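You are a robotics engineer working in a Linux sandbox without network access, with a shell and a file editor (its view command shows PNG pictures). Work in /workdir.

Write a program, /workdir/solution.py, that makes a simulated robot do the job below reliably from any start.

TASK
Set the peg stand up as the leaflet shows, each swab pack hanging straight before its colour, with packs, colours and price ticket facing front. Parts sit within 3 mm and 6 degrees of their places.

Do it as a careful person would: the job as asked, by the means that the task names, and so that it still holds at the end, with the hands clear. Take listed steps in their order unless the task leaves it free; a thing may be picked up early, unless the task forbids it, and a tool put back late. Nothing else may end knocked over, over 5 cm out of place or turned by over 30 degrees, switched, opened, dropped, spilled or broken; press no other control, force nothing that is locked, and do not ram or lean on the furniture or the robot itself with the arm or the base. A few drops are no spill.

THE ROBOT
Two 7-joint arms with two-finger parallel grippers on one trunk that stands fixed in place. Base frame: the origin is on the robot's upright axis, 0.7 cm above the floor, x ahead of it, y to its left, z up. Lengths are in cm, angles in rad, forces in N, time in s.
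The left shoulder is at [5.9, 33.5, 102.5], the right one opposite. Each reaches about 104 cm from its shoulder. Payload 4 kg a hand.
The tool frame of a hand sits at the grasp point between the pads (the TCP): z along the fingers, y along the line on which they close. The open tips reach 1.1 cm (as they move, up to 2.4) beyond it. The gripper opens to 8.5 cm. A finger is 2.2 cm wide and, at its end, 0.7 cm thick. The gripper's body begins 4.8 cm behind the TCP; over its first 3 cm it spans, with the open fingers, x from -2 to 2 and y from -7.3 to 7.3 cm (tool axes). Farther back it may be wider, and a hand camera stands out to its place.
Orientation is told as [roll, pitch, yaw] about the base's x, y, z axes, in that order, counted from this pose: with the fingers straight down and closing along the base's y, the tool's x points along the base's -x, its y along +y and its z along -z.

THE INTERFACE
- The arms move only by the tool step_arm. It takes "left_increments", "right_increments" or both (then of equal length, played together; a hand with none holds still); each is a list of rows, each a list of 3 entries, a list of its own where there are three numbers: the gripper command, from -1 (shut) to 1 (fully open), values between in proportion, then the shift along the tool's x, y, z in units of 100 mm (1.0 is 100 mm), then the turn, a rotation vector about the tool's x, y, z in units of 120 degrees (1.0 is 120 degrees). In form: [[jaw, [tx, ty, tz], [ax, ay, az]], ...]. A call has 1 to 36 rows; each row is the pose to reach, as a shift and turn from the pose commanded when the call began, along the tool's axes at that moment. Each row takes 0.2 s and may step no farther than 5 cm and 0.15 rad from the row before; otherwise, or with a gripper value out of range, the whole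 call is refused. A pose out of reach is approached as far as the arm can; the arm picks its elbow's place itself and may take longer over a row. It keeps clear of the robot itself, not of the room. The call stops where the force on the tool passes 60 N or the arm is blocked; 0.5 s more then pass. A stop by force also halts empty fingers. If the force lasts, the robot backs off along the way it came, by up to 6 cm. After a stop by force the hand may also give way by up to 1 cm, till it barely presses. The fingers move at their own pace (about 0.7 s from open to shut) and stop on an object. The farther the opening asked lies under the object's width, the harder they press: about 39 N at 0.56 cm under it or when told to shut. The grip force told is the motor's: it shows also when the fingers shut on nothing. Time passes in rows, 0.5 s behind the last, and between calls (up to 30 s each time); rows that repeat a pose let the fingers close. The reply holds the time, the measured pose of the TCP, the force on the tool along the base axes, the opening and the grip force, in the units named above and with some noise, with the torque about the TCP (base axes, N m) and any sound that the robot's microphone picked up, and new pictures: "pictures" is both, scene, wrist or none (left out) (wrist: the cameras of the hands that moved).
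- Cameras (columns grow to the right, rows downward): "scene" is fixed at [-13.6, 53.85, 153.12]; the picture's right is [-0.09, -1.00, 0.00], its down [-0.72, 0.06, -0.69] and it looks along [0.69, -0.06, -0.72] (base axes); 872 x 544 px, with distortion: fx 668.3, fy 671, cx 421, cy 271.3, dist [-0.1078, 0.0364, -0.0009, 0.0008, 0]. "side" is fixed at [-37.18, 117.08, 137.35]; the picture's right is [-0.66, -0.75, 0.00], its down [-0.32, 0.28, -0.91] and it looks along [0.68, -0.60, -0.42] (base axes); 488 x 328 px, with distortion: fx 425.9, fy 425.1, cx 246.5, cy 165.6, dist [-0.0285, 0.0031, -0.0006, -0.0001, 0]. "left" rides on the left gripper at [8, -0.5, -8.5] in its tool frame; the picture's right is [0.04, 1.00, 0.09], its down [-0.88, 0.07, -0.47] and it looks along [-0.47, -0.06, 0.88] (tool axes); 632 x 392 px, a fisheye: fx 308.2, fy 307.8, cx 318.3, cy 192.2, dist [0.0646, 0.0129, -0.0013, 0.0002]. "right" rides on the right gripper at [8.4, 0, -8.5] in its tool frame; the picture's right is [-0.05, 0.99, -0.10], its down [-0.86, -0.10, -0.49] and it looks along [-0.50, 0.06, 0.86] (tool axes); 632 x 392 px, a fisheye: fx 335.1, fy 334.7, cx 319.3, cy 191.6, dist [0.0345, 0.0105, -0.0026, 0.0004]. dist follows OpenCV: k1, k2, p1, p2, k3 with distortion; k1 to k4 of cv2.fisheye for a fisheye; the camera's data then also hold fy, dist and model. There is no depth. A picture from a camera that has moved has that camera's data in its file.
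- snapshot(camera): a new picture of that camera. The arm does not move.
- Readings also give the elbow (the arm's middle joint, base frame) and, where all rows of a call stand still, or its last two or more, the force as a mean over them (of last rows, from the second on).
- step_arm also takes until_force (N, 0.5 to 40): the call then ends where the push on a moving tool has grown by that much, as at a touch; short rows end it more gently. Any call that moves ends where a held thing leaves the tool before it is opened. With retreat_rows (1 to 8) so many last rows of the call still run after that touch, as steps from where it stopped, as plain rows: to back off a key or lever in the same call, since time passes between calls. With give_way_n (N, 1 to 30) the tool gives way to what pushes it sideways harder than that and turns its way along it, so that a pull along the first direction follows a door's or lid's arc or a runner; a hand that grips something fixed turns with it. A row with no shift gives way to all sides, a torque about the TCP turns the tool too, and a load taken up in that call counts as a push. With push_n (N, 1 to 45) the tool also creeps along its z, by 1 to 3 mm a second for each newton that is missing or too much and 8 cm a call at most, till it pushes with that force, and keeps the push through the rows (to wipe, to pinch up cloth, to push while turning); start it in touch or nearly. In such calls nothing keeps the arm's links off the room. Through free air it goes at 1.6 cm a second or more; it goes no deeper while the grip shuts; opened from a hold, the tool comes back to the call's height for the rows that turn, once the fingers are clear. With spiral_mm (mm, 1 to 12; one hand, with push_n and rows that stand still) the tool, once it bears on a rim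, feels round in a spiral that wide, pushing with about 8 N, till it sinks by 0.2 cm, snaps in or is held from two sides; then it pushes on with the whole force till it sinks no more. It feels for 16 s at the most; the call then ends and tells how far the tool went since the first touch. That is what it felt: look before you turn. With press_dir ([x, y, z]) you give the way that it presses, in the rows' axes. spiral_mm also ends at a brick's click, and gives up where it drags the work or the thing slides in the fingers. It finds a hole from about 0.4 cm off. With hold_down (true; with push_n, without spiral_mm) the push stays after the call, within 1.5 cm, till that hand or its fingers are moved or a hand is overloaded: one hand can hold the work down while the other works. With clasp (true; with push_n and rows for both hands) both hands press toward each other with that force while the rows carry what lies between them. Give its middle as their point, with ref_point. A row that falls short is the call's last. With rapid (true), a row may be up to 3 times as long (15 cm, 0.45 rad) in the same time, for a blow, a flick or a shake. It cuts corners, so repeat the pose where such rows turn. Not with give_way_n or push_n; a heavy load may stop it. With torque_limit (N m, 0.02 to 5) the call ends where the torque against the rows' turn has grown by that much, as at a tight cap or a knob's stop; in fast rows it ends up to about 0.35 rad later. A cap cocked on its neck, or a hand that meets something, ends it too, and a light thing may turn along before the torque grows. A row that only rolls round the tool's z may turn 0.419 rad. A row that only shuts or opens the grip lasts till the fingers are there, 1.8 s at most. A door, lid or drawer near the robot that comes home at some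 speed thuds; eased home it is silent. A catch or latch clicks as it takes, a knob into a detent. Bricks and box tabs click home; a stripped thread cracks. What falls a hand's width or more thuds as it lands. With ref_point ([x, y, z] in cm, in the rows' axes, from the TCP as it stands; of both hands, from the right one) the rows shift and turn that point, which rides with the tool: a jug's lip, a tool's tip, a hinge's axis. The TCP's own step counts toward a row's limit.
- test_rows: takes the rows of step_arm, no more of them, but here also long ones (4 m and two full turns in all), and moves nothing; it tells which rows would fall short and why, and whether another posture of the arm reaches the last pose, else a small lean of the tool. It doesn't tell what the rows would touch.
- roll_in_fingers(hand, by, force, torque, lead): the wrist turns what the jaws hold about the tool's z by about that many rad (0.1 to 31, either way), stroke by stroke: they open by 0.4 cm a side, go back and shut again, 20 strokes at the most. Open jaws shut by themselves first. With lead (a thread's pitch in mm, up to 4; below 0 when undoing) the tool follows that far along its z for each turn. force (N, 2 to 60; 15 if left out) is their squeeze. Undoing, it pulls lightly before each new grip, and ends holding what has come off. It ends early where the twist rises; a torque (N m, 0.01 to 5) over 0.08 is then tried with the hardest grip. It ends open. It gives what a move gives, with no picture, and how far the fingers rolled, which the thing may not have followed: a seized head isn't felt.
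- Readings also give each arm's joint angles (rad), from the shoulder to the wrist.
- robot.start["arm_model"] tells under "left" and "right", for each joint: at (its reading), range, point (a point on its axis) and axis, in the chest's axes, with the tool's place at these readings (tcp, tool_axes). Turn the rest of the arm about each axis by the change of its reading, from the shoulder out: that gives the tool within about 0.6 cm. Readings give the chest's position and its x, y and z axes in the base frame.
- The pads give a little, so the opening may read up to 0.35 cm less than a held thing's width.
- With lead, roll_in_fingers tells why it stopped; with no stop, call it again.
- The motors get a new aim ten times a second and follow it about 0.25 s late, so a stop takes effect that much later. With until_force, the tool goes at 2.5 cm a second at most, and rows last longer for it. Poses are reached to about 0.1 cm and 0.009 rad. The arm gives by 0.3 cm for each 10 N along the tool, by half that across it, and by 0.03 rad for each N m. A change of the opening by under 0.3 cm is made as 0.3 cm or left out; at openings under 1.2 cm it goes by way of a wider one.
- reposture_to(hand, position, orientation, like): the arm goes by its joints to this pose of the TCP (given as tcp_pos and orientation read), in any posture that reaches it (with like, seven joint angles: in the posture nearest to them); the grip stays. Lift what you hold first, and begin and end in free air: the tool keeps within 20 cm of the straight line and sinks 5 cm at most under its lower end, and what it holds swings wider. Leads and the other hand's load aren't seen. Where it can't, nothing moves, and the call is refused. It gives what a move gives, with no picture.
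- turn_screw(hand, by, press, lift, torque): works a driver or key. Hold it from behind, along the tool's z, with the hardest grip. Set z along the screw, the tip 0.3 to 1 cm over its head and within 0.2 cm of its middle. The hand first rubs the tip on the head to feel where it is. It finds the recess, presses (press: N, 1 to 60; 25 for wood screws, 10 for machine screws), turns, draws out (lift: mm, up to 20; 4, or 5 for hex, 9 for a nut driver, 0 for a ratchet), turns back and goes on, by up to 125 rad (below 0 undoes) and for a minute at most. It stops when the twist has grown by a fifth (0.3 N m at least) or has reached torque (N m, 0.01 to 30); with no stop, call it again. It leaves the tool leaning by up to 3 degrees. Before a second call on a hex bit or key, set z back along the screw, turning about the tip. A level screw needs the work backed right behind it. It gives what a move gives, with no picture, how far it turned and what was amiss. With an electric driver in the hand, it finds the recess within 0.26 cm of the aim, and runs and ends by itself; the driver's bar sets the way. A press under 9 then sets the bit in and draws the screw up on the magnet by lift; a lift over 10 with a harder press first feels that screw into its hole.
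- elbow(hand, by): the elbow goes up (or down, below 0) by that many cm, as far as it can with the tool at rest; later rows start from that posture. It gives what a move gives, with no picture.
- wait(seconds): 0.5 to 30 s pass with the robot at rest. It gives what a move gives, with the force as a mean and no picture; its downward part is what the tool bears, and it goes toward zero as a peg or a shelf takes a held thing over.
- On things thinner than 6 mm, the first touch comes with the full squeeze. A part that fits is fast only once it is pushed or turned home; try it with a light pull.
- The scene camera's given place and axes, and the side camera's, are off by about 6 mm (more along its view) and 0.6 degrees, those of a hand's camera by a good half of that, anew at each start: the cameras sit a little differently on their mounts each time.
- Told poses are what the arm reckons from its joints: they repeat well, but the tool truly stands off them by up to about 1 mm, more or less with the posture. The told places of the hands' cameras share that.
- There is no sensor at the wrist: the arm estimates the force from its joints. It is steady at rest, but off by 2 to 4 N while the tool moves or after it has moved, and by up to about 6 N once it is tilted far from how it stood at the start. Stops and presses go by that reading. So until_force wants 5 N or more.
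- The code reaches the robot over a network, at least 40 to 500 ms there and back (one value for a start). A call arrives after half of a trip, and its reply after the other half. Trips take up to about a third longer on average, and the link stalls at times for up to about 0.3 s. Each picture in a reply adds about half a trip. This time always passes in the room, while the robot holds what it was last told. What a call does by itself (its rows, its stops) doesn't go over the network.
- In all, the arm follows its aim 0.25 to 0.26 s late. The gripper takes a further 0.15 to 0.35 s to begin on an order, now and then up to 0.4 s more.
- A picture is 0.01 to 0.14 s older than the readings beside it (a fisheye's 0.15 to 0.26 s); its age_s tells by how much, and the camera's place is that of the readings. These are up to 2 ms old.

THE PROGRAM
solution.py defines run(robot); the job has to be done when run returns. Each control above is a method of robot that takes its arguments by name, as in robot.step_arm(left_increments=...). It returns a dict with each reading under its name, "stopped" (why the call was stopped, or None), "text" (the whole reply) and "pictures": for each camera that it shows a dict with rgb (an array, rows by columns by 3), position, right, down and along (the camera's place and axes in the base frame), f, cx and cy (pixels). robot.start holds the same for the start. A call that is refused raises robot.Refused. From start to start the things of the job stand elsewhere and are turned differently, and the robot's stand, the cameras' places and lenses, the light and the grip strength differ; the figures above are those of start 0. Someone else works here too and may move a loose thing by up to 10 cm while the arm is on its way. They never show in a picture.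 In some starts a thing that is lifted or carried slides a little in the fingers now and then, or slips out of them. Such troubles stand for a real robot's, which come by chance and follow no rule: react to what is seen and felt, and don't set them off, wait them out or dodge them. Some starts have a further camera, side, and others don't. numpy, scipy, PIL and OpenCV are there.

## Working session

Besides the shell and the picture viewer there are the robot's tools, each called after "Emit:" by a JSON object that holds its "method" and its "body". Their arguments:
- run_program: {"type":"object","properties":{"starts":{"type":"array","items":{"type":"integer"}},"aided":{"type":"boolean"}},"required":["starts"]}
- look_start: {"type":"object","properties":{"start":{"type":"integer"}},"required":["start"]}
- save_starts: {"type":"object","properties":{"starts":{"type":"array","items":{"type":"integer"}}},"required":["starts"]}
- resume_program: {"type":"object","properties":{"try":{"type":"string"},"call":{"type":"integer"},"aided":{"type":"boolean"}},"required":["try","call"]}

Start 0 reads:
time_s: 0.0
left_tcp_pos: [33.53, 47.01, 100.47]
left_orientation: [0.002, 0.0, 0.004]
left_contact_force: [0.0, 0.0, 0.0]
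left_wrist_torque: [0.0, 0.0, 0.0]
left_width: 8.52
left_gripper_force: 0.0
left_joint angles: [-0.099, 0.047, 0.394, 1.957, -0.019, 1.141, -2.642]
left_elbow: [8.09, 33.8, 144.5]
right_tcp_pos: [37.36, 4.22, 100.81]
right_orientation: [0.0, 0.0, 0.001]
right_contact_force: [0.0, 0.0, 0.0]
right_wrist_torque: [0.0, 0.0, 0.0]
right_width: 8.52
right_gripper_force: 0.1
right_joint angles: [0.881, 0.452, 0.023, 1.395, -0.01, 1.295, 2.283]
right_elbow: [18.09, -19.11, 140.31]
chest position: [-0.01, 0.02, 102.47]
chest axes: [[1.0, 0.0004, 0.0], [-0.0004, 1.0, 0.0], [0.0, 0.0, 1.0]]
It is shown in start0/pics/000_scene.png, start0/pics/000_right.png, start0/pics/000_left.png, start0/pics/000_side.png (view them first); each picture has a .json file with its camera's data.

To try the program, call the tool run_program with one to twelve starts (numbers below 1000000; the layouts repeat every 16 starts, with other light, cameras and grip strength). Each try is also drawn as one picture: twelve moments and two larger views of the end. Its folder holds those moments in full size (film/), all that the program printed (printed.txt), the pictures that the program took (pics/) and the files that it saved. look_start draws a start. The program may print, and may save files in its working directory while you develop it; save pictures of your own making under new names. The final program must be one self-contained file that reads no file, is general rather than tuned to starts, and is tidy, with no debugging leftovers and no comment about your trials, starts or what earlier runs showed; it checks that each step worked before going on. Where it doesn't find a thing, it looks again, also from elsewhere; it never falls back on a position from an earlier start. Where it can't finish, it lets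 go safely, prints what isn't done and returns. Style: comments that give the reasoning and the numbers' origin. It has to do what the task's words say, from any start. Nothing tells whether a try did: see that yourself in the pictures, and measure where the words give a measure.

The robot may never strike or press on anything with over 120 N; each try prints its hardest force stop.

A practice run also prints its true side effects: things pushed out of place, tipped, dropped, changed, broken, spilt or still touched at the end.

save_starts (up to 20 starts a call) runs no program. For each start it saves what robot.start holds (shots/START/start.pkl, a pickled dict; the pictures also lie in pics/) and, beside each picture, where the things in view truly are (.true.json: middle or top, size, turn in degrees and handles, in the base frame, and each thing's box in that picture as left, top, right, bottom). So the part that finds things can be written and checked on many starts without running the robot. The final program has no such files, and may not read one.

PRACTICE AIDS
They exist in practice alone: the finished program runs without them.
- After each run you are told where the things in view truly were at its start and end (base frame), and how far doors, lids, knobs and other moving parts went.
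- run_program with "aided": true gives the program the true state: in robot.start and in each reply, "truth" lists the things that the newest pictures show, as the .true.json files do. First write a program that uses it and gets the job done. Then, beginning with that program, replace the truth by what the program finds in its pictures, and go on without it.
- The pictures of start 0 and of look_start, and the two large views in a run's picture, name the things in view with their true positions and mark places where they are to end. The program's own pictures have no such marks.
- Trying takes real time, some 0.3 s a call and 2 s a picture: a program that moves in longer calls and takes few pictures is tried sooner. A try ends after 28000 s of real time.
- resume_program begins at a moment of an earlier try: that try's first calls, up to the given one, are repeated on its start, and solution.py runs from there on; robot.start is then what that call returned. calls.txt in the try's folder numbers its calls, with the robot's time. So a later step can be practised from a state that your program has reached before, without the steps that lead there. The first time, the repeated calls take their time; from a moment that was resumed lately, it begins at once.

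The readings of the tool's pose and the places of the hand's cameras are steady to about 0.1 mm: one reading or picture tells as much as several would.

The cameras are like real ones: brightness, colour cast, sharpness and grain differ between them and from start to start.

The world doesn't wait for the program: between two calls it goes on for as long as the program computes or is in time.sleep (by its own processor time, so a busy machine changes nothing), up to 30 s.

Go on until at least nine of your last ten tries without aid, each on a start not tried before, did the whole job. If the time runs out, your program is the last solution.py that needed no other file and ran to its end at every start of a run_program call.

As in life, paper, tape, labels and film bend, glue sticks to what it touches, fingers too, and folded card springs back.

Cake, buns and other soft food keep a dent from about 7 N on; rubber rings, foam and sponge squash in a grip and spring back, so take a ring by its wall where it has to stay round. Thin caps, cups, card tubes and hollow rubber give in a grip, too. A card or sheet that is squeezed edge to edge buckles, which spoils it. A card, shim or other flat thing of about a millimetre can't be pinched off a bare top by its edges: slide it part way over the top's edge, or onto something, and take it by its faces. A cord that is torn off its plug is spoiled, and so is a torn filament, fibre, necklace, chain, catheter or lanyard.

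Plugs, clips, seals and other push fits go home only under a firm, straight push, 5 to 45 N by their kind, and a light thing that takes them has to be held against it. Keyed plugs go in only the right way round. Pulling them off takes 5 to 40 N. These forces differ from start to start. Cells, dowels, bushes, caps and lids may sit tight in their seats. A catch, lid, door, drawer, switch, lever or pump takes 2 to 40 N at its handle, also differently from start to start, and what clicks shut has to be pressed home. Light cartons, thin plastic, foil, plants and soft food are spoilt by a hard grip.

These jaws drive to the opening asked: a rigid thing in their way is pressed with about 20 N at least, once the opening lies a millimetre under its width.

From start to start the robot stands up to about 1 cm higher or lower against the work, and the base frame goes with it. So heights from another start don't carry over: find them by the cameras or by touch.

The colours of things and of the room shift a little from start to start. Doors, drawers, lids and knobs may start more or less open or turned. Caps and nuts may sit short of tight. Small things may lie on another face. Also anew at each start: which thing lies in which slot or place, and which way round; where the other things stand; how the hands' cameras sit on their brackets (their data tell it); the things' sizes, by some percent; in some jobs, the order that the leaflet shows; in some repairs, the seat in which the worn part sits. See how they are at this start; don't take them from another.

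```bash
cd /workdir; ls -laR . | head -60; cat start0/pics/*.json; nproc; python3 -c "import cv2, scipy, numpy; print(cv2.__version__, scipy.__version__, numpy.__version__)"
```

```text
.:
total 16
drwxr-xr-x  4 agent agent 4096 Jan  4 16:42 .
drwxr-xr-x 22 root  root  4096 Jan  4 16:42 ..
drwxr-xr-x  2 agent agent 4096 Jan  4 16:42 pics
drwxr-xr-x  3 agent agent 4096 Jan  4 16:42 start0

./pics:
total 8
drwxr-xr-x 2 agent agent 4096 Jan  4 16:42 .
drwxr-xr-x 4 agent agent 4096 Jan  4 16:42 ..

./start0:
total 12
drwxr-xr-x 3 agent agent 4096 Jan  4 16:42 .
drwxr-xr-x 4 agent agent 4096 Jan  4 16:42 ..
drwxr-xr-x 2 agent agent 4096 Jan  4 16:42 pics

./start0/pics:
total 1588
drwxr-xr-x 2 agent agent   4096 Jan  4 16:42 .
drwxr-xr-x 3 agent agent   4096 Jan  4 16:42 ..
-rw-r--r-- 1 agent agent    274 Jan  1  1970 000_left.json
-rw-r--r-- 1 agent agent 394474 Jan  1  1970 000_left.png
-rw-r--r-- 1 agent agent    270 Jan  1  1970 000_right.json
-rw-r--r-- 1 agent agent 370511 Jan  1  1970 000_right.png
-rw-r--r-- 1 agent agent    274 Jan  1  1970 000_scene.json
-rw-r--r-- 1 agent agent 595427 Jan  1  1970 000_scene.png
-rw-r--r-- 1 agent agent    279 Jan  1  1970 000_side.json
-rw-r--r-- 1 agent agent 231008 Jan  1  1970 000_side.png
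{"position": [25.55, 46.49, 109.02], "right": [-0.0391, 0.9955, -0.0866], "down": [0.8797, 0.0753, 0.4695], "along": [0.4739, -0.0578, -0.8786], "f": 308.2, "cx": 318.3, "cy": 192.2, "fy": 307.8, "dist": [0.0646, 0.0129, -0.0013, 0.0002], "model": "fisheye", "age_s": 0.218}{"position": [28.96, 4.16, 109.38], "right": [0.0515, 0.9936, 0.1003], "down": [0.864, -0.0947, 0.4945], "along": [0.5009, 0.0611, -0.8634], "f": 335.1, "cx": 319.3, "cy": 191.6, "fy": 334.7, "dist": [0.0345, 0.0105, -0.0026, 0.0004], "model": "fisheye", "age_s": 0.211}{"position": [-13.6, 53.85, 153.12], "right": [-0.0889, -0.996, 0.0], "down": [-0.7167, 0.064, -0.6944], "along": [0.6917, -0.0618, -0.7195], "f": 668.3, "cx": 421.0, "cy": 271.3, "fy": 671.0, "dist": [-0.1078, 0.0364, -0.0009, 0.0008, 0], "model": "radial", "age_s": 0.115}{"position": [-37.18, 117.08, 137.35], "right": [-0.6612, -0.7502, 0.0], "down": [-0.3179, 0.2802, -0.9058], "along": [0.6795, -0.5989, -0.4238], "f": 425.9, "cx": 246.5, "cy": 165.6, "fy": 425.1, "dist": [-0.0285, 0.0031, -0.0006, -0.0001, 0], "model": "radial", "age_s": 0.105}2
4.12.0 1.16.1 2.3.5
```

View /workdir/start0/pics/000_scene.png

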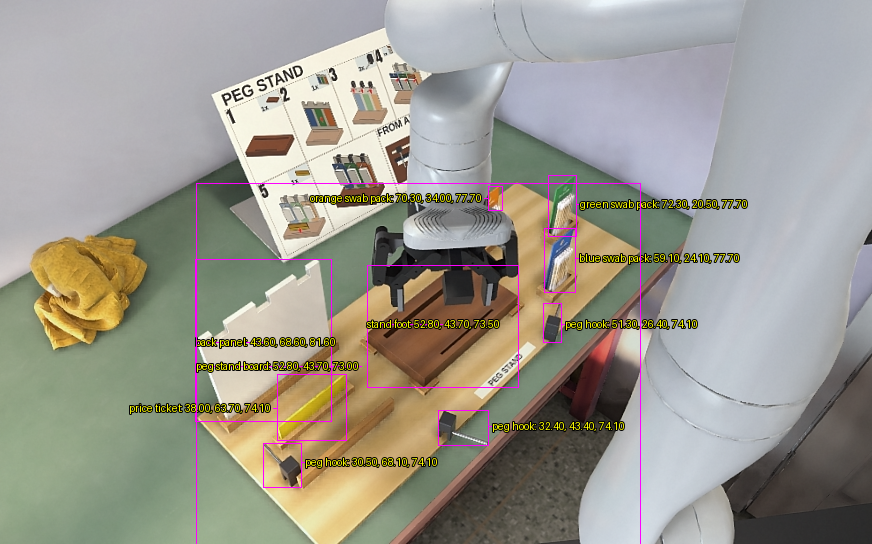

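View /workdir/start0/pics/000_right.png

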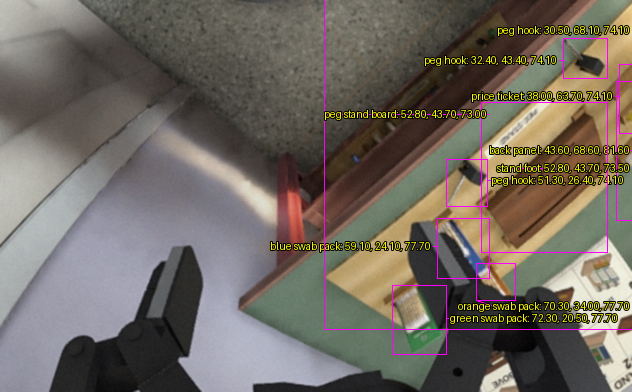

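View /workdir/start0/pics/000_left.png

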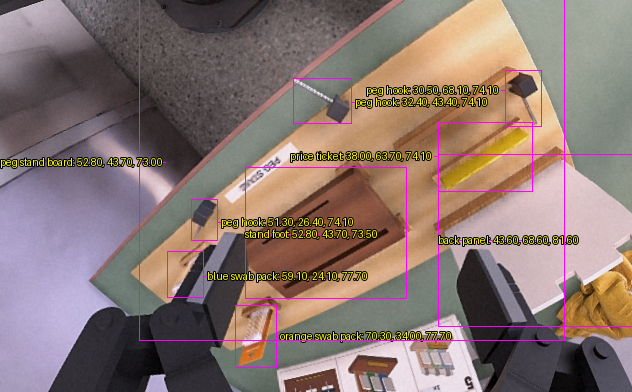

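View /workdir/start0/pics/000_side.png

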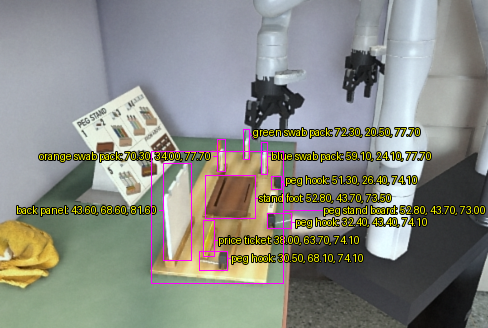

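Emit:
{"method": "save_starts", "body": {"starts": [0,1,2,3,4,5,6,7,8,9,10,11,12,13,14,15]}}

```text
shots/0: start.pkl, pics/000_scene.true.json, pics/000_right.true.json, pics/000_left.true.json, pics/000_side.true.json
shots/1: start.pkl, pics/000_scene.true.json, pics/000_right.true.json, pics/000_left.true.json, pics/000_side.true.json
shots/2: start.pkl, pics/000_scene.true.json, pics/000_right.true.json, pics/000_left.true.json, pics/000_side.true.json
shots/3: start.pkl, pics/000_scene.true.json, pics/000_right.true.json, pics/000_left.true.json, pics/000_side.true.json
shots/4: start.pkl, pics/000_scene.true.json, pics/000_right.true.json, pics/000_left.true.json, pics/000_side.true.json
shots/5: start.pkl, pics/000_scene.true.json, pics/000_right.true.json, pics/000_left.true.json, pics/000_side.true.json
shots/6: start.pkl, pics/000_scene.true.json, pics/000_right.true.json, pics/000_left.true.json, pics/000_side.true.json
shots/7: start.pkl, pics/000_scene.true.json, pics/000_right.true.json, pics/000_left.true.json, pics/000_side.true.json
shots/8: start.pkl, pics/000_scene.true.json, pics/000_right.true.json, pics/000_left.true.json, pics/000_side.true.json
shots/9: start.pkl, pics/000_scene.true.json, pics/000_right.true.json, pics/000_left.true.json, pics/000_side.true.json
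shots/10: start.pkl, pics/000_scene.true.json, pics/000_right.true.json, pics/000_left.true.json, pics/000_side.true.json
shots/11: start.pkl, pics/000_scene.true.json, pics/000_right.true.json, pics/000_left.true.json, pics/000_side.true.json
shots/12: start.pkl, pics/000_scene.true.json, pics/000_right.true.json, pics/000_left.true.json, pics/000_side.true.json
shots/13: start.pkl, pics/000_scene.true.json, pics/000_right.true.json, pics/000_left.true.json, pics/000_side.true.json
shots/14: start.pkl, pics/000_scene.true.json, pics/000_right.true.json, pics/000_left.true.json, pics/000_side.true.json
shots/15: start.pkl, pics/000_scene.true.json, pics/000_right.true.json, pics/000_left.true.json, pics/000_side.true.json
```

```bash
cd /workdir; ls -R shots/0; cat shots/0/pics/000_scene.true.json; python3 -c "
import pickle
d=pickle.load(open('shots/0/start.pkl','rb'))
for k,v in d.items():
    if k=='pictures':
        for c,p in v.items(): print(c,{a:(b if a!='rgb' else b.shape) for a,b in p.items()})
    else: print(k,repr(v))
"
```

```text
shots/0:
pics
start.pkl

shots/0/pics:
000_left.json
000_left.png
000_left.true.json
000_right.json
000_right.png
000_right.true.json
000_scene.json
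000_scene.png
000_scene.true.json
000_side.json
000_side.png
000_side.true.json
{"time_s": 0.0, "things": [{"name": "back panel", "centre": [43.6, 68.6, 81.6], "size": [18.9, 0.8, 18.9], "yaw": 131.0, "tilt": 0, "foot_top_z": [72.2, 91.0], "box": [195, 259, 331, 421]}, {"name": "peg hook", "centre": [32.4, 43.4, 74.1], "size": [2.0, 6.8, 3.8], "yaw": -29.0, "tilt": 0, "foot_top_z": [72.2, 75.9], "box": [438, 410, 488, 445]}, {"name": "blue swab pack", "centre": [59.1, 24.1, 77.7], "size": [5.6, 1.6, 11.1], "yaw": -49.0, "tilt": 0, "foot_top_z": [72.2, 83.3], "box": [544, 228, 575, 292]}, {"name": "peg hook", "centre": [30.5, 68.1, 74.1], "size": [2.0, 6.8, 3.8], "yaw": 130.0, "tilt": 0, "foot_top_z": [72.2, 75.9], "box": [263, 443, 301, 487]}, {"name": "green swab pack", "centre": [72.3, 20.5, 77.7], "size": [5.6, 1.6, 11.1], "yaw": -49.0, "tilt": 0, "foot_top_z": [72.2, 83.3], "box": [548, 175, 576, 236]}, {"name": "peg hook", "centre": [51.3, 26.4, 74.1], "size": [2.0, 6.8, 3.8], "yaw": 63.0, "tilt": 0, "foot_top_z": [72.2, 75.9], "box": [543, 303, 561, 342]}, {"name": "orange swab pack", "centre": [70.3, 34.0, 77.7], "size": [5.6, 1.6, 11.1], "yaw": -49.0, "tilt": 0, "foot_top_z": [72.2, 83.3], "box": [488, 186, 502, 210]}, {"name": "price ticket", "centre": [38.0, 63.7, 74.1], "size": [11.9, 0.3, 4.0], "yaw": 131.0, "tilt": 0, "foot_top_z": [72.2, 76.1], "box": [277, 374, 346, 440]}, {"name": "stand foot", "centre": [52.8, 43.7, 73.5], "size": [21.9, 11.9, 2.6], "yaw": -49.0, "tilt": 0, "foot_top_z": [72.2, 74.7], "box": [367, 265, 518, 387]}, {"name": "peg stand board", "centre": [52.8, 43.7, 73.0], "size": [73.5, 27.8, 3.5], "yaw": -49.0, "tilt": 0, "foot_top_z": [71.3, 74.7], "box": [196, 183, 640, 554]}]}stopped None
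text 'time_s: 0.0\nleft_tcp_pos: [33.53, 47.01, 100.47]\nleft_orientation: [0.002, 0.0, 0.004]\nleft_contact_force: [0.0, 0.0, 0.0]\nleft_wrist_torque: [0.0, 0.0, 0.0]\nleft_width: 8.52\nleft_gripper_force: 0.0\nleft_joint angles: [-0.099, 0.047, 0.394, 1.957, -0.019, 1.141, -2.642]\nleft_elbow: [8.09, 33.8, 144.5]\nright_tcp_pos: [37.36, 4.22, 100.81]\nright_orientation: [0.0, 0.0, 0.001]\nright_contact_force: [0.0, 0.0, 0.0]\nright_wrist_torque: [0.0, 0.0, 0.0]\nright_width: 8.52\nright_gripper_force: 0.1\nright_joint angles: [0.881, 0.452, 0.023, 1.395, -0.01, 1.295, 2.283]\nright_elbow: [18.09, -19.11, 140.31]\nchest position: [-0.01, 0.02, 102.47]\nchest axes: [[1.0, 0.0004, 0.0], [-0.0004, 1.0, 0.0], [0.0, 0.0, 1.0]]'
time_s 0.0
left_tcp_pos [33.53, 47.01, 100.47]
left_orientation [0.002, 0.0, 0.004]
left_contact_force [0.0, 0.0, 0.0]
left_wrist_torque [0.0, 0.0, 0.0]
left_width 8.52
left_gripper_force 0.0
left_joint angles [-0.099, 0.047, 0.394, 1.957, -0.019, 1.141, -2.642]
left_elbow [8.09, 33.8, 144.5]
right_tcp_pos [37.36, 4.22, 100.81]
right_orientation [0.0, 0.0, 0.001]
right_contact_force [0.0, 0.0, 0.0]
right_wrist_torque [0.0, 0.0, 0.0]
right_width 8.52
right_gripper_force 0.1
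right_joint angles [0.881, 0.452, 0.023, 1.395, -0.01, 1.295, 2.283]
right_elbow [18.09, -19.11, 140.31]
chest position [-0.01, 0.02, 102.47]
chest axes [[1.0, 0.0004, 0.0], [-0.0004, 1.0, 0.0], [0.0, 0.0, 1.0]]
scene {'position': array([-13.6 ,  53.85, 153.12]), 'right': array([-0.0889, -0.996 ,  0.    ]), 'down': array([-0.7167,  0.064 , -0.6944]), 'along': array([ 0.6917, -0.0618, -0.7195]), 'f': 668.3, 'cx': 421.0, 'cy': 271.3, 'fy': 671.0, 'dist': array([-0.1078,  0.0364, -0.0009,  0.0008,  0.    ]), 'model': 'radial', 'age_s': 0.115, 'rgb': (544, 872, 3)}
right {'position': array([ 28.96,   4.16, 109.38]), 'right': array([0.0515, 0.9936, 0.1003]), 'down': array([ 0.864 , -0.0947,  0.4945]), 'along': array([ 0.5009,  0.0611, -0.8634]), 'f': 335.1, 'cx': 319.3, 'cy': 191.6, 'fy': 334.7, 'dist': array([ 0.0345,  0.0105, -0.0026,  0.0004]), 'model': 'fisheye', 'age_s': 0.211, 'rgb': (392, 632, 3)}
left {'position': array([ 25.55,  46.49, 109.02]), 'right': array([-0.0391,  0.9955, -0.0866]), 'down': array([0.8797, 0.0753, 0.4695]), 'along': array([ 0.4739, -0.0578, -0.8786]), 'f': 308.2, 'cx': 318.3, 'cy': 192.2, 'fy': 307.8, 'dist': array([ 0.0646,  0.0129, -0.0013,  0.0002]), 'model': 'fisheye', 'age_s': 0.218, 'rgb': (392, 632, 3)}
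side {'position': array([-37.18, 117.08, 137.35]), 'right': array([-0.6612, -0.7502,  0.    ]), 'down': array([-0.3179,  0.2802, -0.9058]), 'along': array([ 0.6795, -0.5989, -0.4238]), 'f': 425.9, 'cx': 246.5, 'cy': 165.6, 'fy': 425.1, 'dist': array([-0.0285,  0.0031, -0.0006, -0.0001,  0.    ]), 'model': 'radial', 'age_s': 0.105, 'rgb': (328, 488, 3)}
arm_model {'left': {'at': [-0.09948, 0.04712, 0.39462, 1.95599, -0.01902, 1.14197, -2.6426], 'range': [[-3.05433, 3.05433], [-2.19911, 2.19911], [-3.05433, 3.05433], [0.03491, 2.53073], [-3.05433, 3.05433], [-2.04204, 2.04204], [-3.05433, 3.05433]], 'point': [[6.0, 33.0, -12.84], [5.95, 33.53, 0.0], [6.87, 34.27, 21.01], [8.16, 33.81, 42.02], [25.08, 42.37, 33.34], [33.54, 46.99, 28.94], [33.54, 46.99, 12.2]], 'axis': [[0.0, 0.0, -1.0], [-0.0993, 0.9951, 0.0], [0.0469, 0.0047, 0.9989], [-0.4739, 0.8804, 0.0181], [0.7973, 0.4377, -0.4156], [-0.4809, 0.8768, 0.0009], [-0.0002, 0.0009, -1.0]], 'slides': [False, False, False, False, False, False, False], 'tcp': [33.54, 47.0, -2.01], 'tool_axes': [[-1.0, -0.0027, 0.0002], [-0.0027, 1.0, 0.0009], [-0.0002, 0.0009, -1.0]]}, 'right': {'at': [0.88174, 0.45239, 0.02269, 1.39417, -0.01012, 1.29538, 2.28341], 'range': [[-3.05433, 3.05433], [-2.19911, 2.19911], [-3.05433, 3.05433], [0.03491, 2.53073], [-3.05433, 3.05433], [-2.04204, 2.04204], [-3.05433, 3.05433]], 'point': [[6.0, -33.0, -12.84], [6.42, -33.34, 0.0], [12.75, -26.65, 18.92], [18.12, -19.13, 37.84], [30.74, -3.54, 32.16], [37.39, 4.19, 29.28], [37.37, 4.2, 12.53]], 'axis': [[0.0, 0.0, 1.0], [-0.7719, 0.6357, 0.0], [-0.2779, -0.3374, -0.8994], [-0.7587, 0.6513, -0.0099], [-0.6288, -0.7284, 0.2721], [-0.757, 0.6535, -0.0002], [0.0, 0.0003, 1.0]], 'slides': [False, False, False, False, False, False, False], 'tcp': [37.37, 4.19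, -1.67], 'tool_axes': [[-1.0, -0.0005, 0.0], [-0.0005, 1.0, -0.0003], [0.0, -0.0003, -1.0]]}}
```

```bash
cd /workdir; mkdir -p tmp; python3 -c "
import pickle,cv2,numpy as np
for g in range(4):
    ims=[pickle.load(open(f'shots/{s}/start.pkl','rb'))['pictures']['scene']['rgb'] for s in range(4*g,4*g+4)]
    print([i.shape for i in ims])
    ims=[cv2.resize(i,(872,544)) for i in ims]
    cv2.imwrite(f'tmp/g{g}.png',np.vstack([np.hstack(ims[:2]),np.hstack(ims[2:])])[:,:,::-1])
"
```

```text
[(544, 872, 3), (544, 872, 3), (544, 872, 3), (544, 872, 3)]
[(544, 872, 3), (544, 872, 3), (544, 872, 3), (544, 872, 3)]
[(544, 872, 3), (544, 872, 3), (544, 872, 3), (544, 872, 3)]
[(544, 872, 3), (544, 872, 3), (544, 872, 3), (544, 872, 3)]
```

View /workdir/tmp/g0.png

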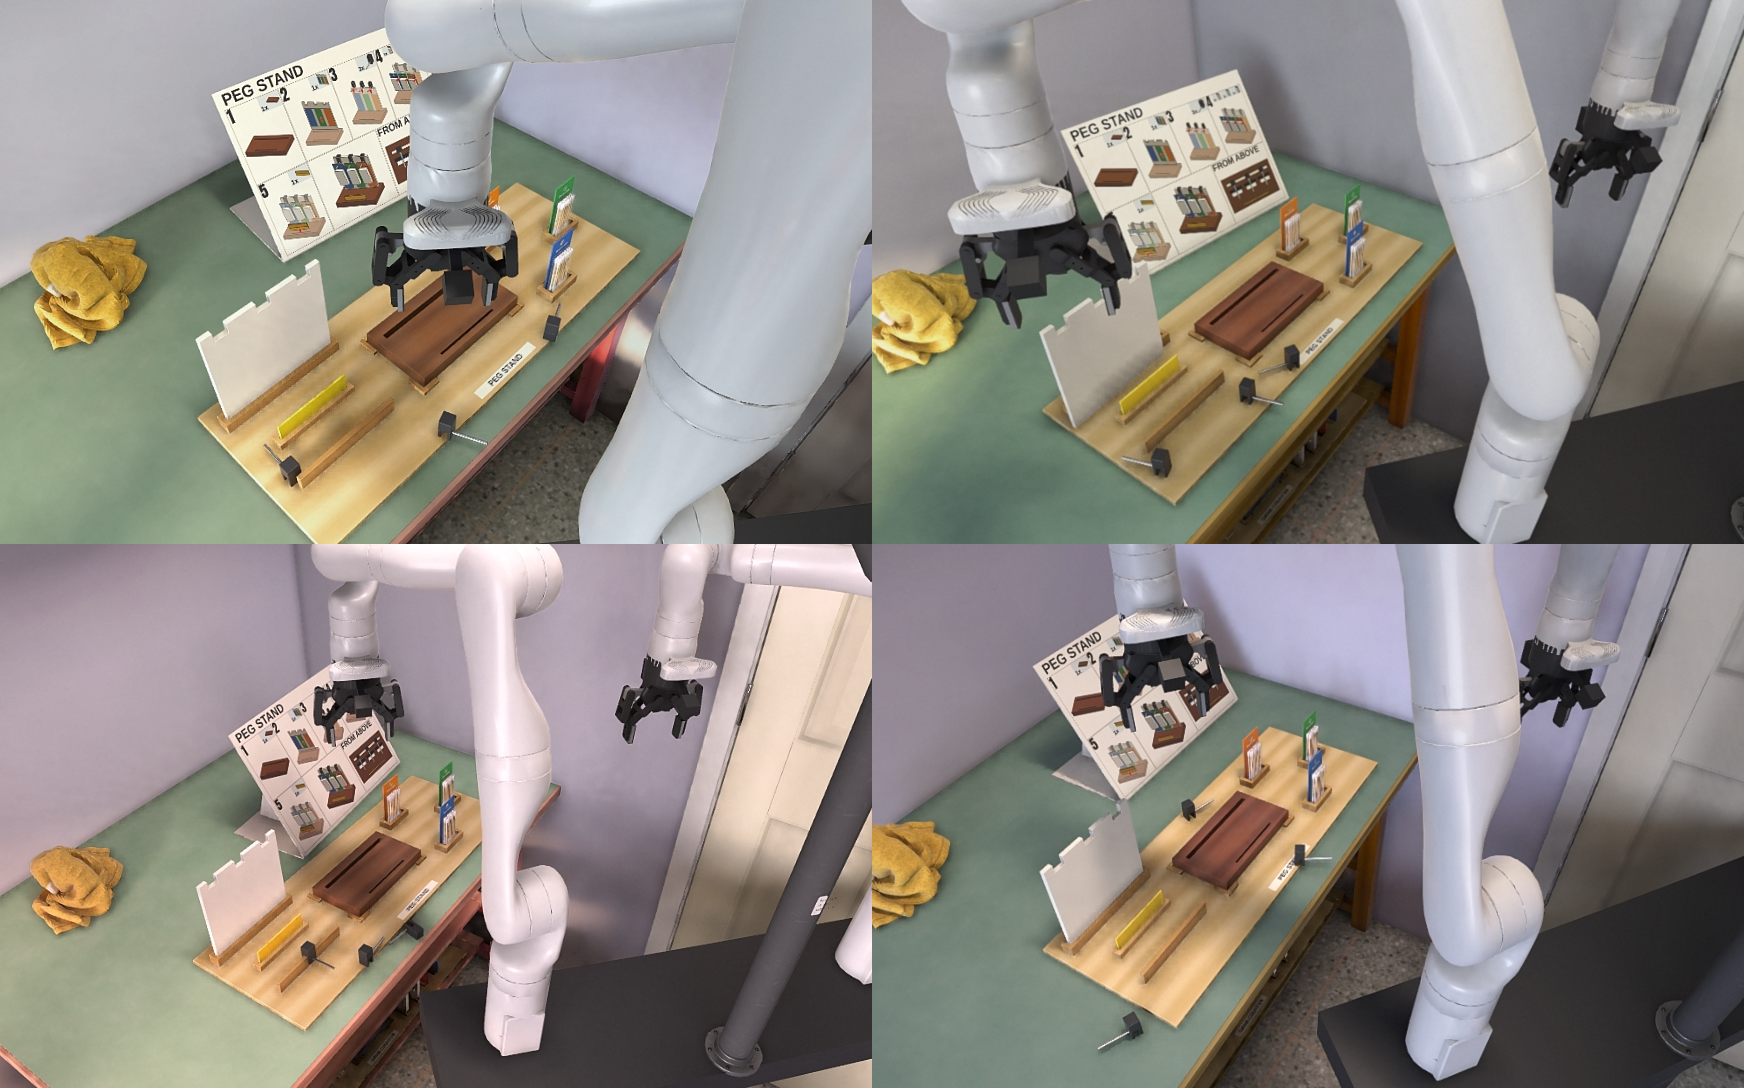

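View /workdir/tmp/g1.png

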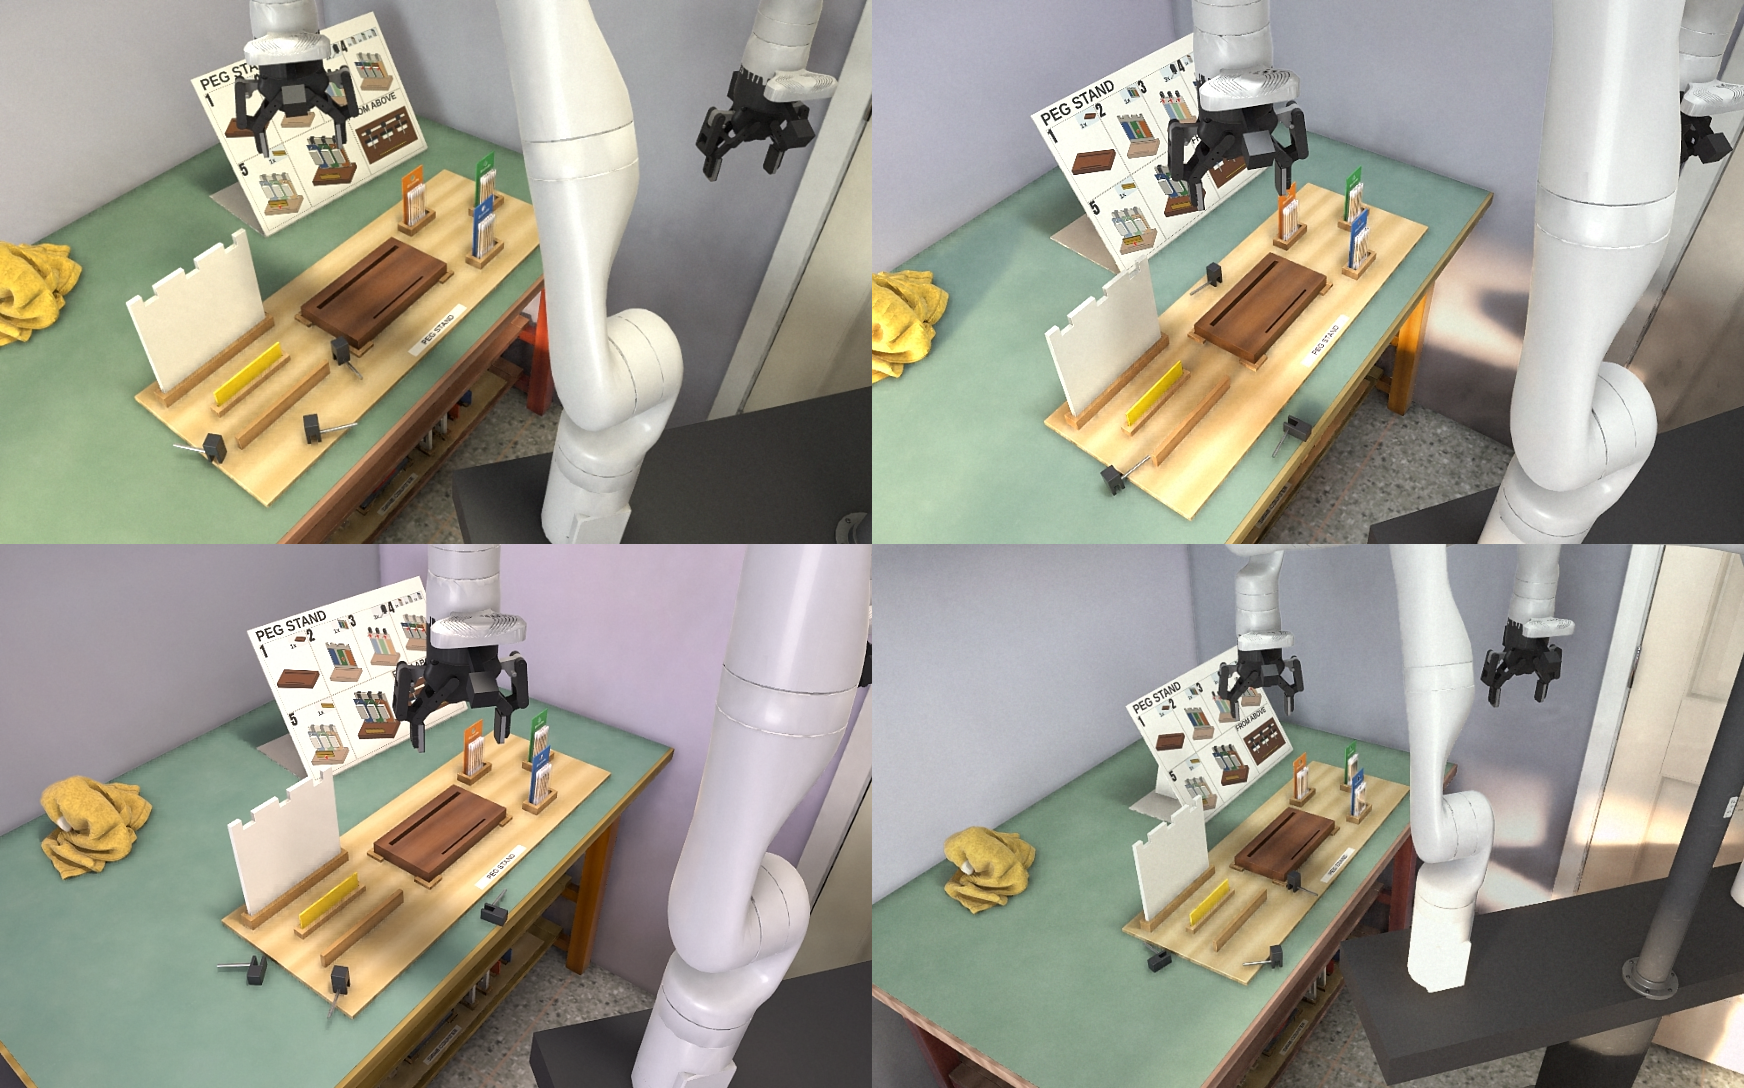

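View /workdir/tmp/g2.png

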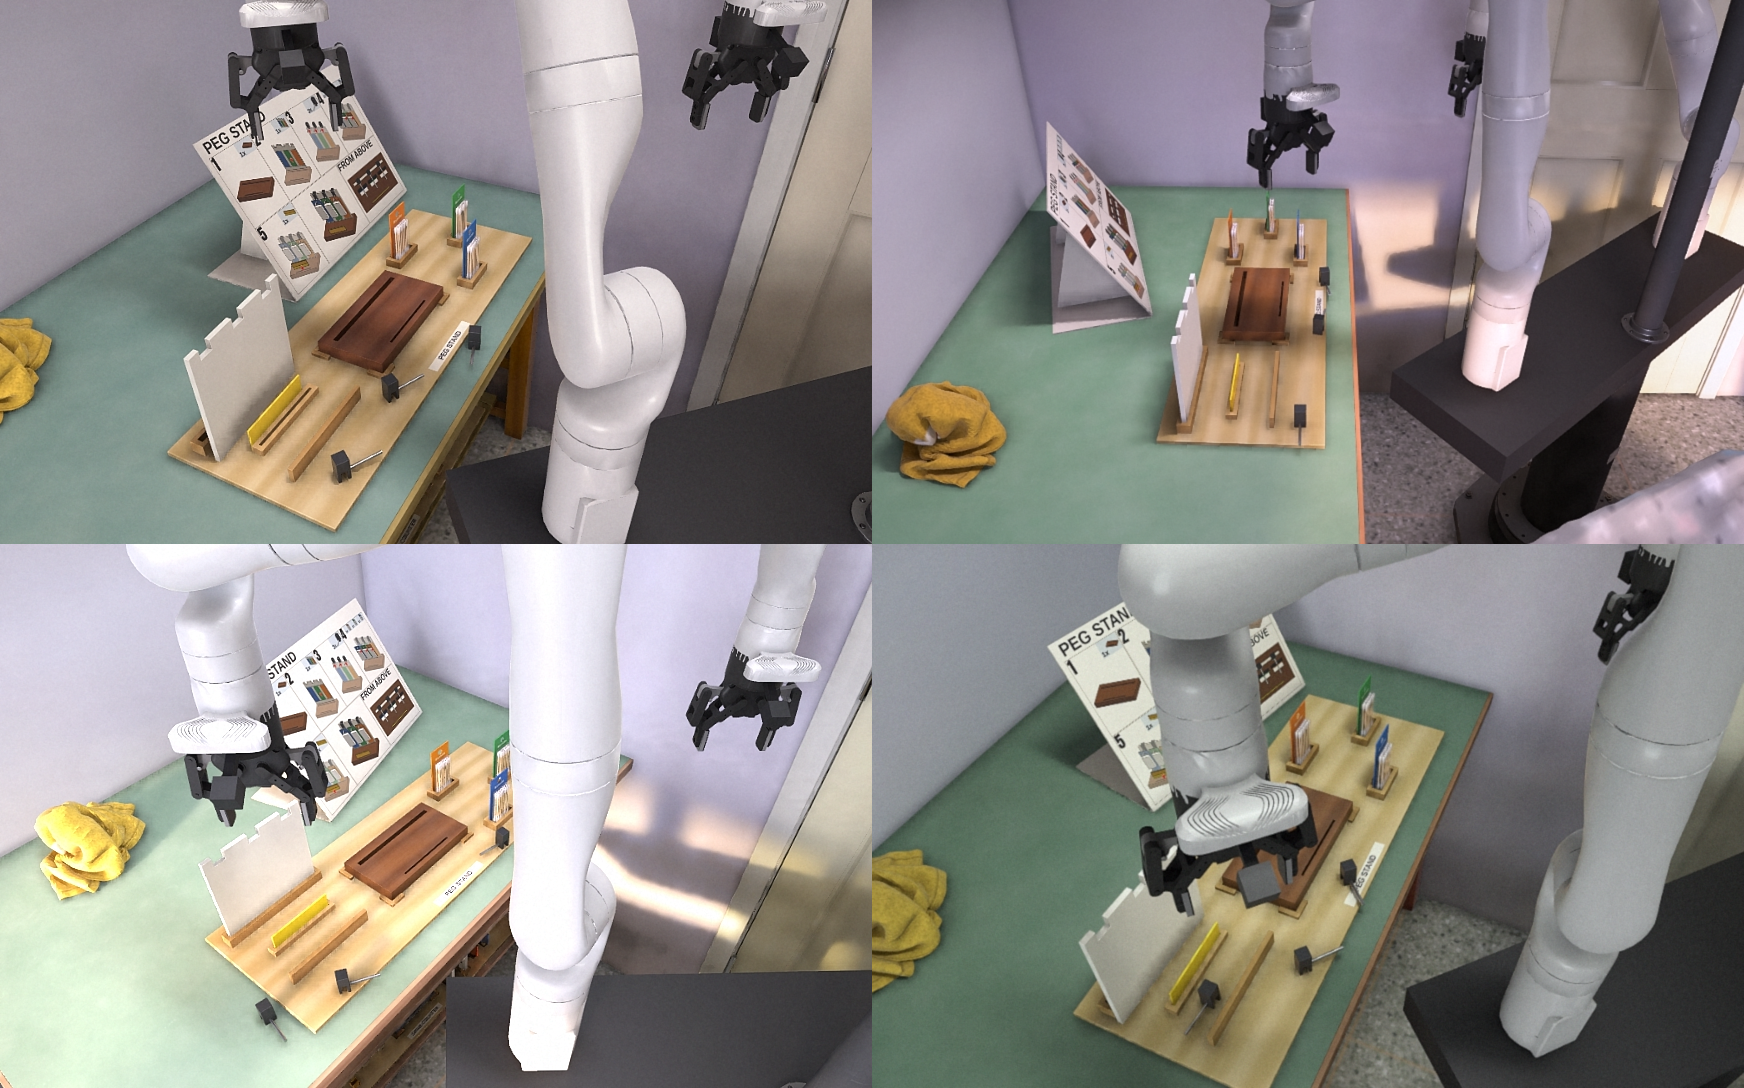

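View /workdir/tmp/g3.png

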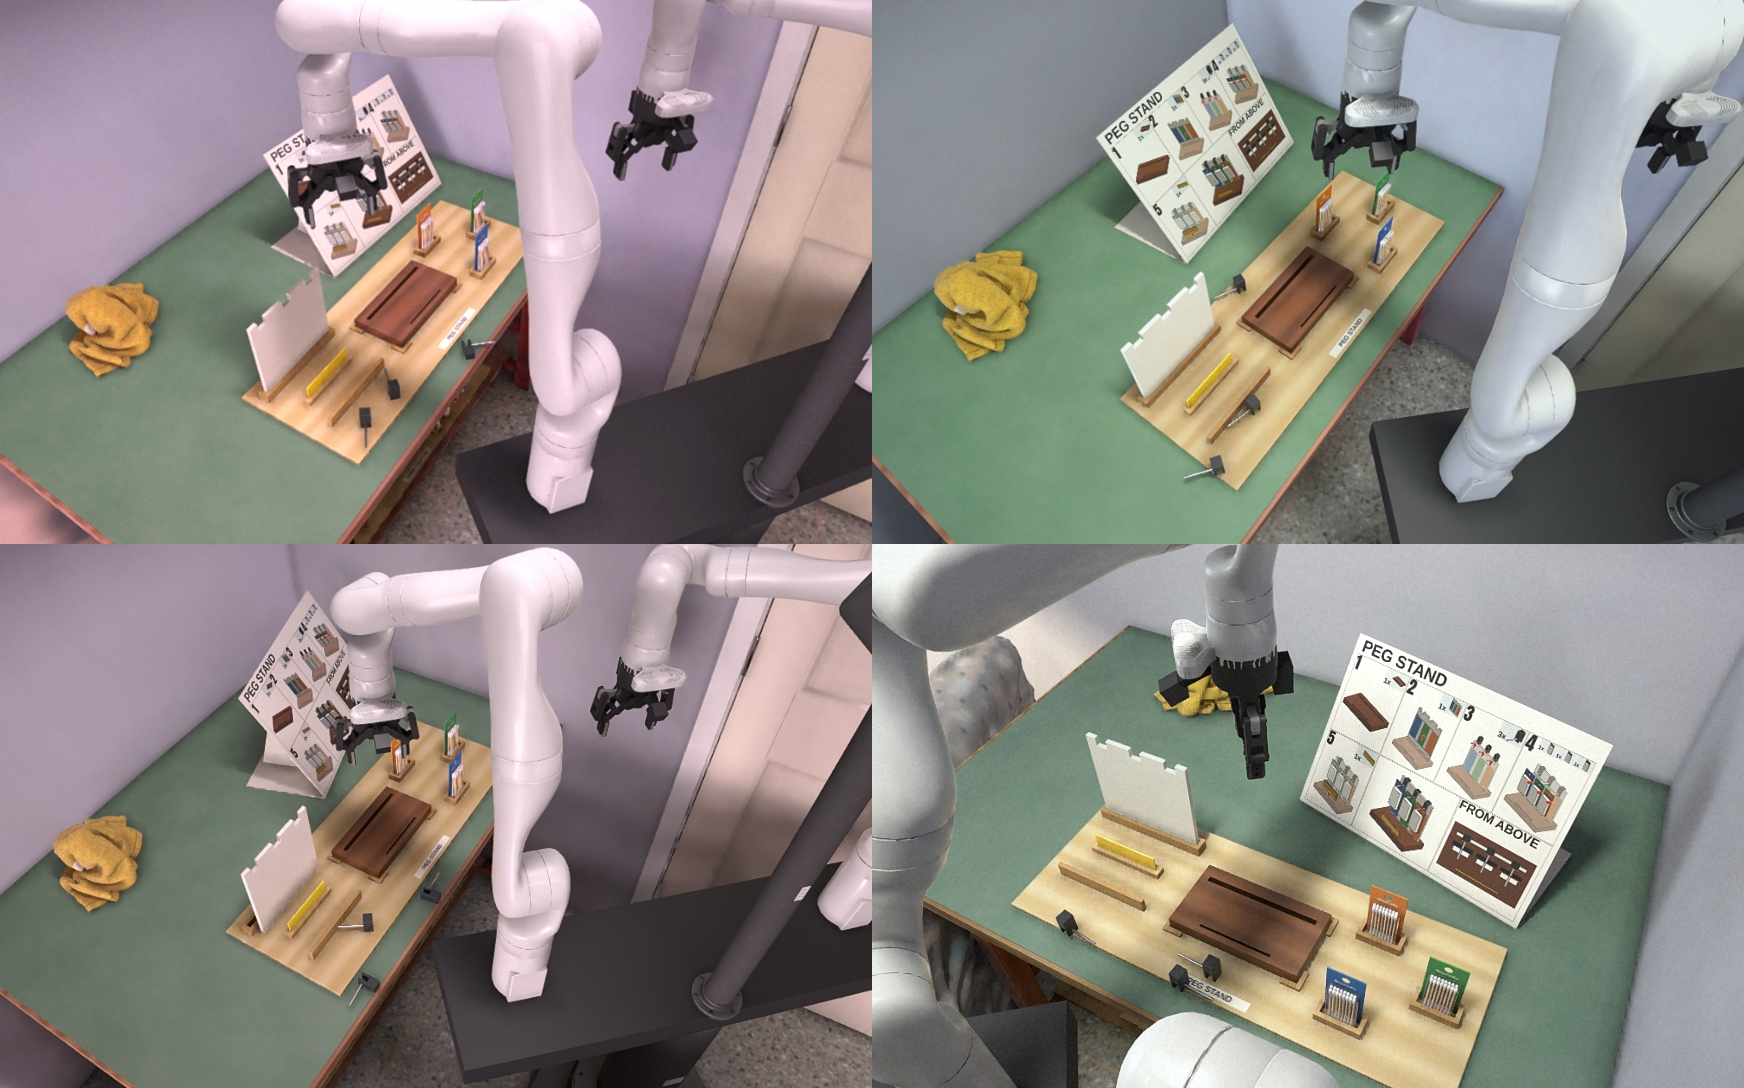

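```bash
cd /workdir; cat > tmp/truth.py <<'E'
import json,glob,numpy as np,pickle,sys
for s in range(16):
    T={}
    for f in glob.glob(f'shots/{s}/pics/*.true.json'):
        for t in json.load(open(f))['things']:
            T[(t['name'],tuple(t['centre']))]=t
    d=pickle.load(open(f'shots/{s}/start.pkl','rb'))
    b=[t for t in T.values() if t['name']=='peg stand board'][0]
    a=np.radians(b['yaw']);R=np.array([[np.cos(a),-np.sin(a)],[np.sin(a),np.cos(a)]])
    print('start',s,b['centre'],b['yaw'],b['size'],b['foot_top_z'],d['left_tcp_pos'],d['left_orientation'],d['right_tcp_pos'],list(d['pictures']))
    for k in sorted(T):
        t=T[k]
        if t is b: continue
        p=R.T@(np.array(t['centre'][:2])-b['centre'][:2])
        print('   %-18s'%t['name'],np.round(p,1),round(t['centre'][2]-b['foot_top_z'][0],1),(t['yaw']-b['yaw']+180)%360-180,t['tilt'],t['size'],t['foot_top_z'])
E
python3 tmp/truth.py
```

```text
start 0 [52.8, 43.7, 73.0] -49.0 [73.5, 27.8, 3.5] [71.3, 74.7] [33.53, 47.01, 100.47] [0.002, 0.0, 0.004] [37.36, 4.22, 100.81] ['scene', 'right', 'left', 'side']
   back panel         [-24.8   9.4] 10.3 -180.0 0 [18.9, 0.8, 18.9] [72.2, 91.0]
   blue swab pack     [18.9 -8.1] 6.4 0.0 0 [5.6, 1.6, 11.1] [72.2, 83.3]
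   green swab pack    [30.3 -0.5] 6.4 0.0 0 [5.6, 1.6, 11.1] [72.2, 83.3]
   orange swab pack   [18.8  6.8] 6.4 0.0 0 [5.6, 1.6, 11.1] [72.2, 83.3]
   peg hook           [-33.   -0.8] 2.8 179.0 0 [2.0, 6.8, 3.8] [72.2, 75.9]
   peg hook           [-13.2 -15.6] 2.8 20.0 0 [2.0, 6.8, 3.8] [72.2, 75.9]
   peg hook           [ 12.1 -12.5] 2.8 112.0 0 [2.0, 6.8, 3.8] [72.2, 75.9]
   price ticket       [-24.8   2. ] 2.8 -180.0 0 [11.9, 0.3, 4.0] [72.2, 76.1]
   stand foot         [0. 0.] 2.2 0.0 0 [21.9, 11.9, 2.6] [72.2, 74.7]Traceback (most recent call last):
  File "/workdir/tmp/truth.py", line 8, in <module>
    b=[t for t in T.values() if t['name']=='peg stand board'][0]
      ~~~~~~~~~~~~~~~~~~~~~~~~~~~~~~~~~~~~~~~~~~~~~~~~~~~~~~~^^^
IndexError: list index out of range
```

```bash
cd /workdir; sed -i "s/=='peg stand board'/=='stand foot'/" tmp/truth.py; python3 tmp/truth.py
```

```text
start 0 [52.8, 43.7, 73.5] -49.0 [21.9, 11.9, 2.6] [72.2, 74.7] [33.53, 47.01, 100.47] [0.002, 0.0, 0.004] [37.36, 4.22, 100.81] ['scene', 'right', 'left', 'side']
   back panel         [-24.8   9.4] 9.4 -180.0 0 [18.9, 0.8, 18.9] [72.2, 91.0]
   blue swab pack     [18.9 -8.1] 5.5 0.0 0 [5.6, 1.6, 11.1] [72.2, 83.3]
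   green swab pack    [30.3 -0.5] 5.5 0.0 0 [5.6, 1.6, 11.1] [72.2, 83.3]
   orange swab pack   [18.8  6.8] 5.5 0.0 0 [5.6, 1.6, 11.1] [72.2, 83.3]
   peg hook           [-33.   -0.8] 1.9 179.0 0 [2.0, 6.8, 3.8] [72.2, 75.9]
   peg hook           [-13.2 -15.6] 1.9 20.0 0 [2.0, 6.8, 3.8] [72.2, 75.9]
   peg hook           [ 12.1 -12.5] 1.9 112.0 0 [2.0, 6.8, 3.8] [72.2, 75.9]
   peg stand board    [0. 0.] 0.8 0.0 0 [73.5, 27.8, 3.5] [71.3, 74.7]
   price ticket       [-24.8   2. ] 1.9 -180.0 0 [11.9, 0.3, 4.0] [72.2, 76.1]Traceback (most recent call last):
  File "/workdir/tmp/truth.py", line 8, in <module>
    b=[t for t in T.values() if t['name']=='stand foot'][0]
      ~~~~~~~~~~~~~~~~~~~~~~~~~~~~~~~~~~~~~~~~~~~~~~~~~~^^^
IndexError: list index out of range
```

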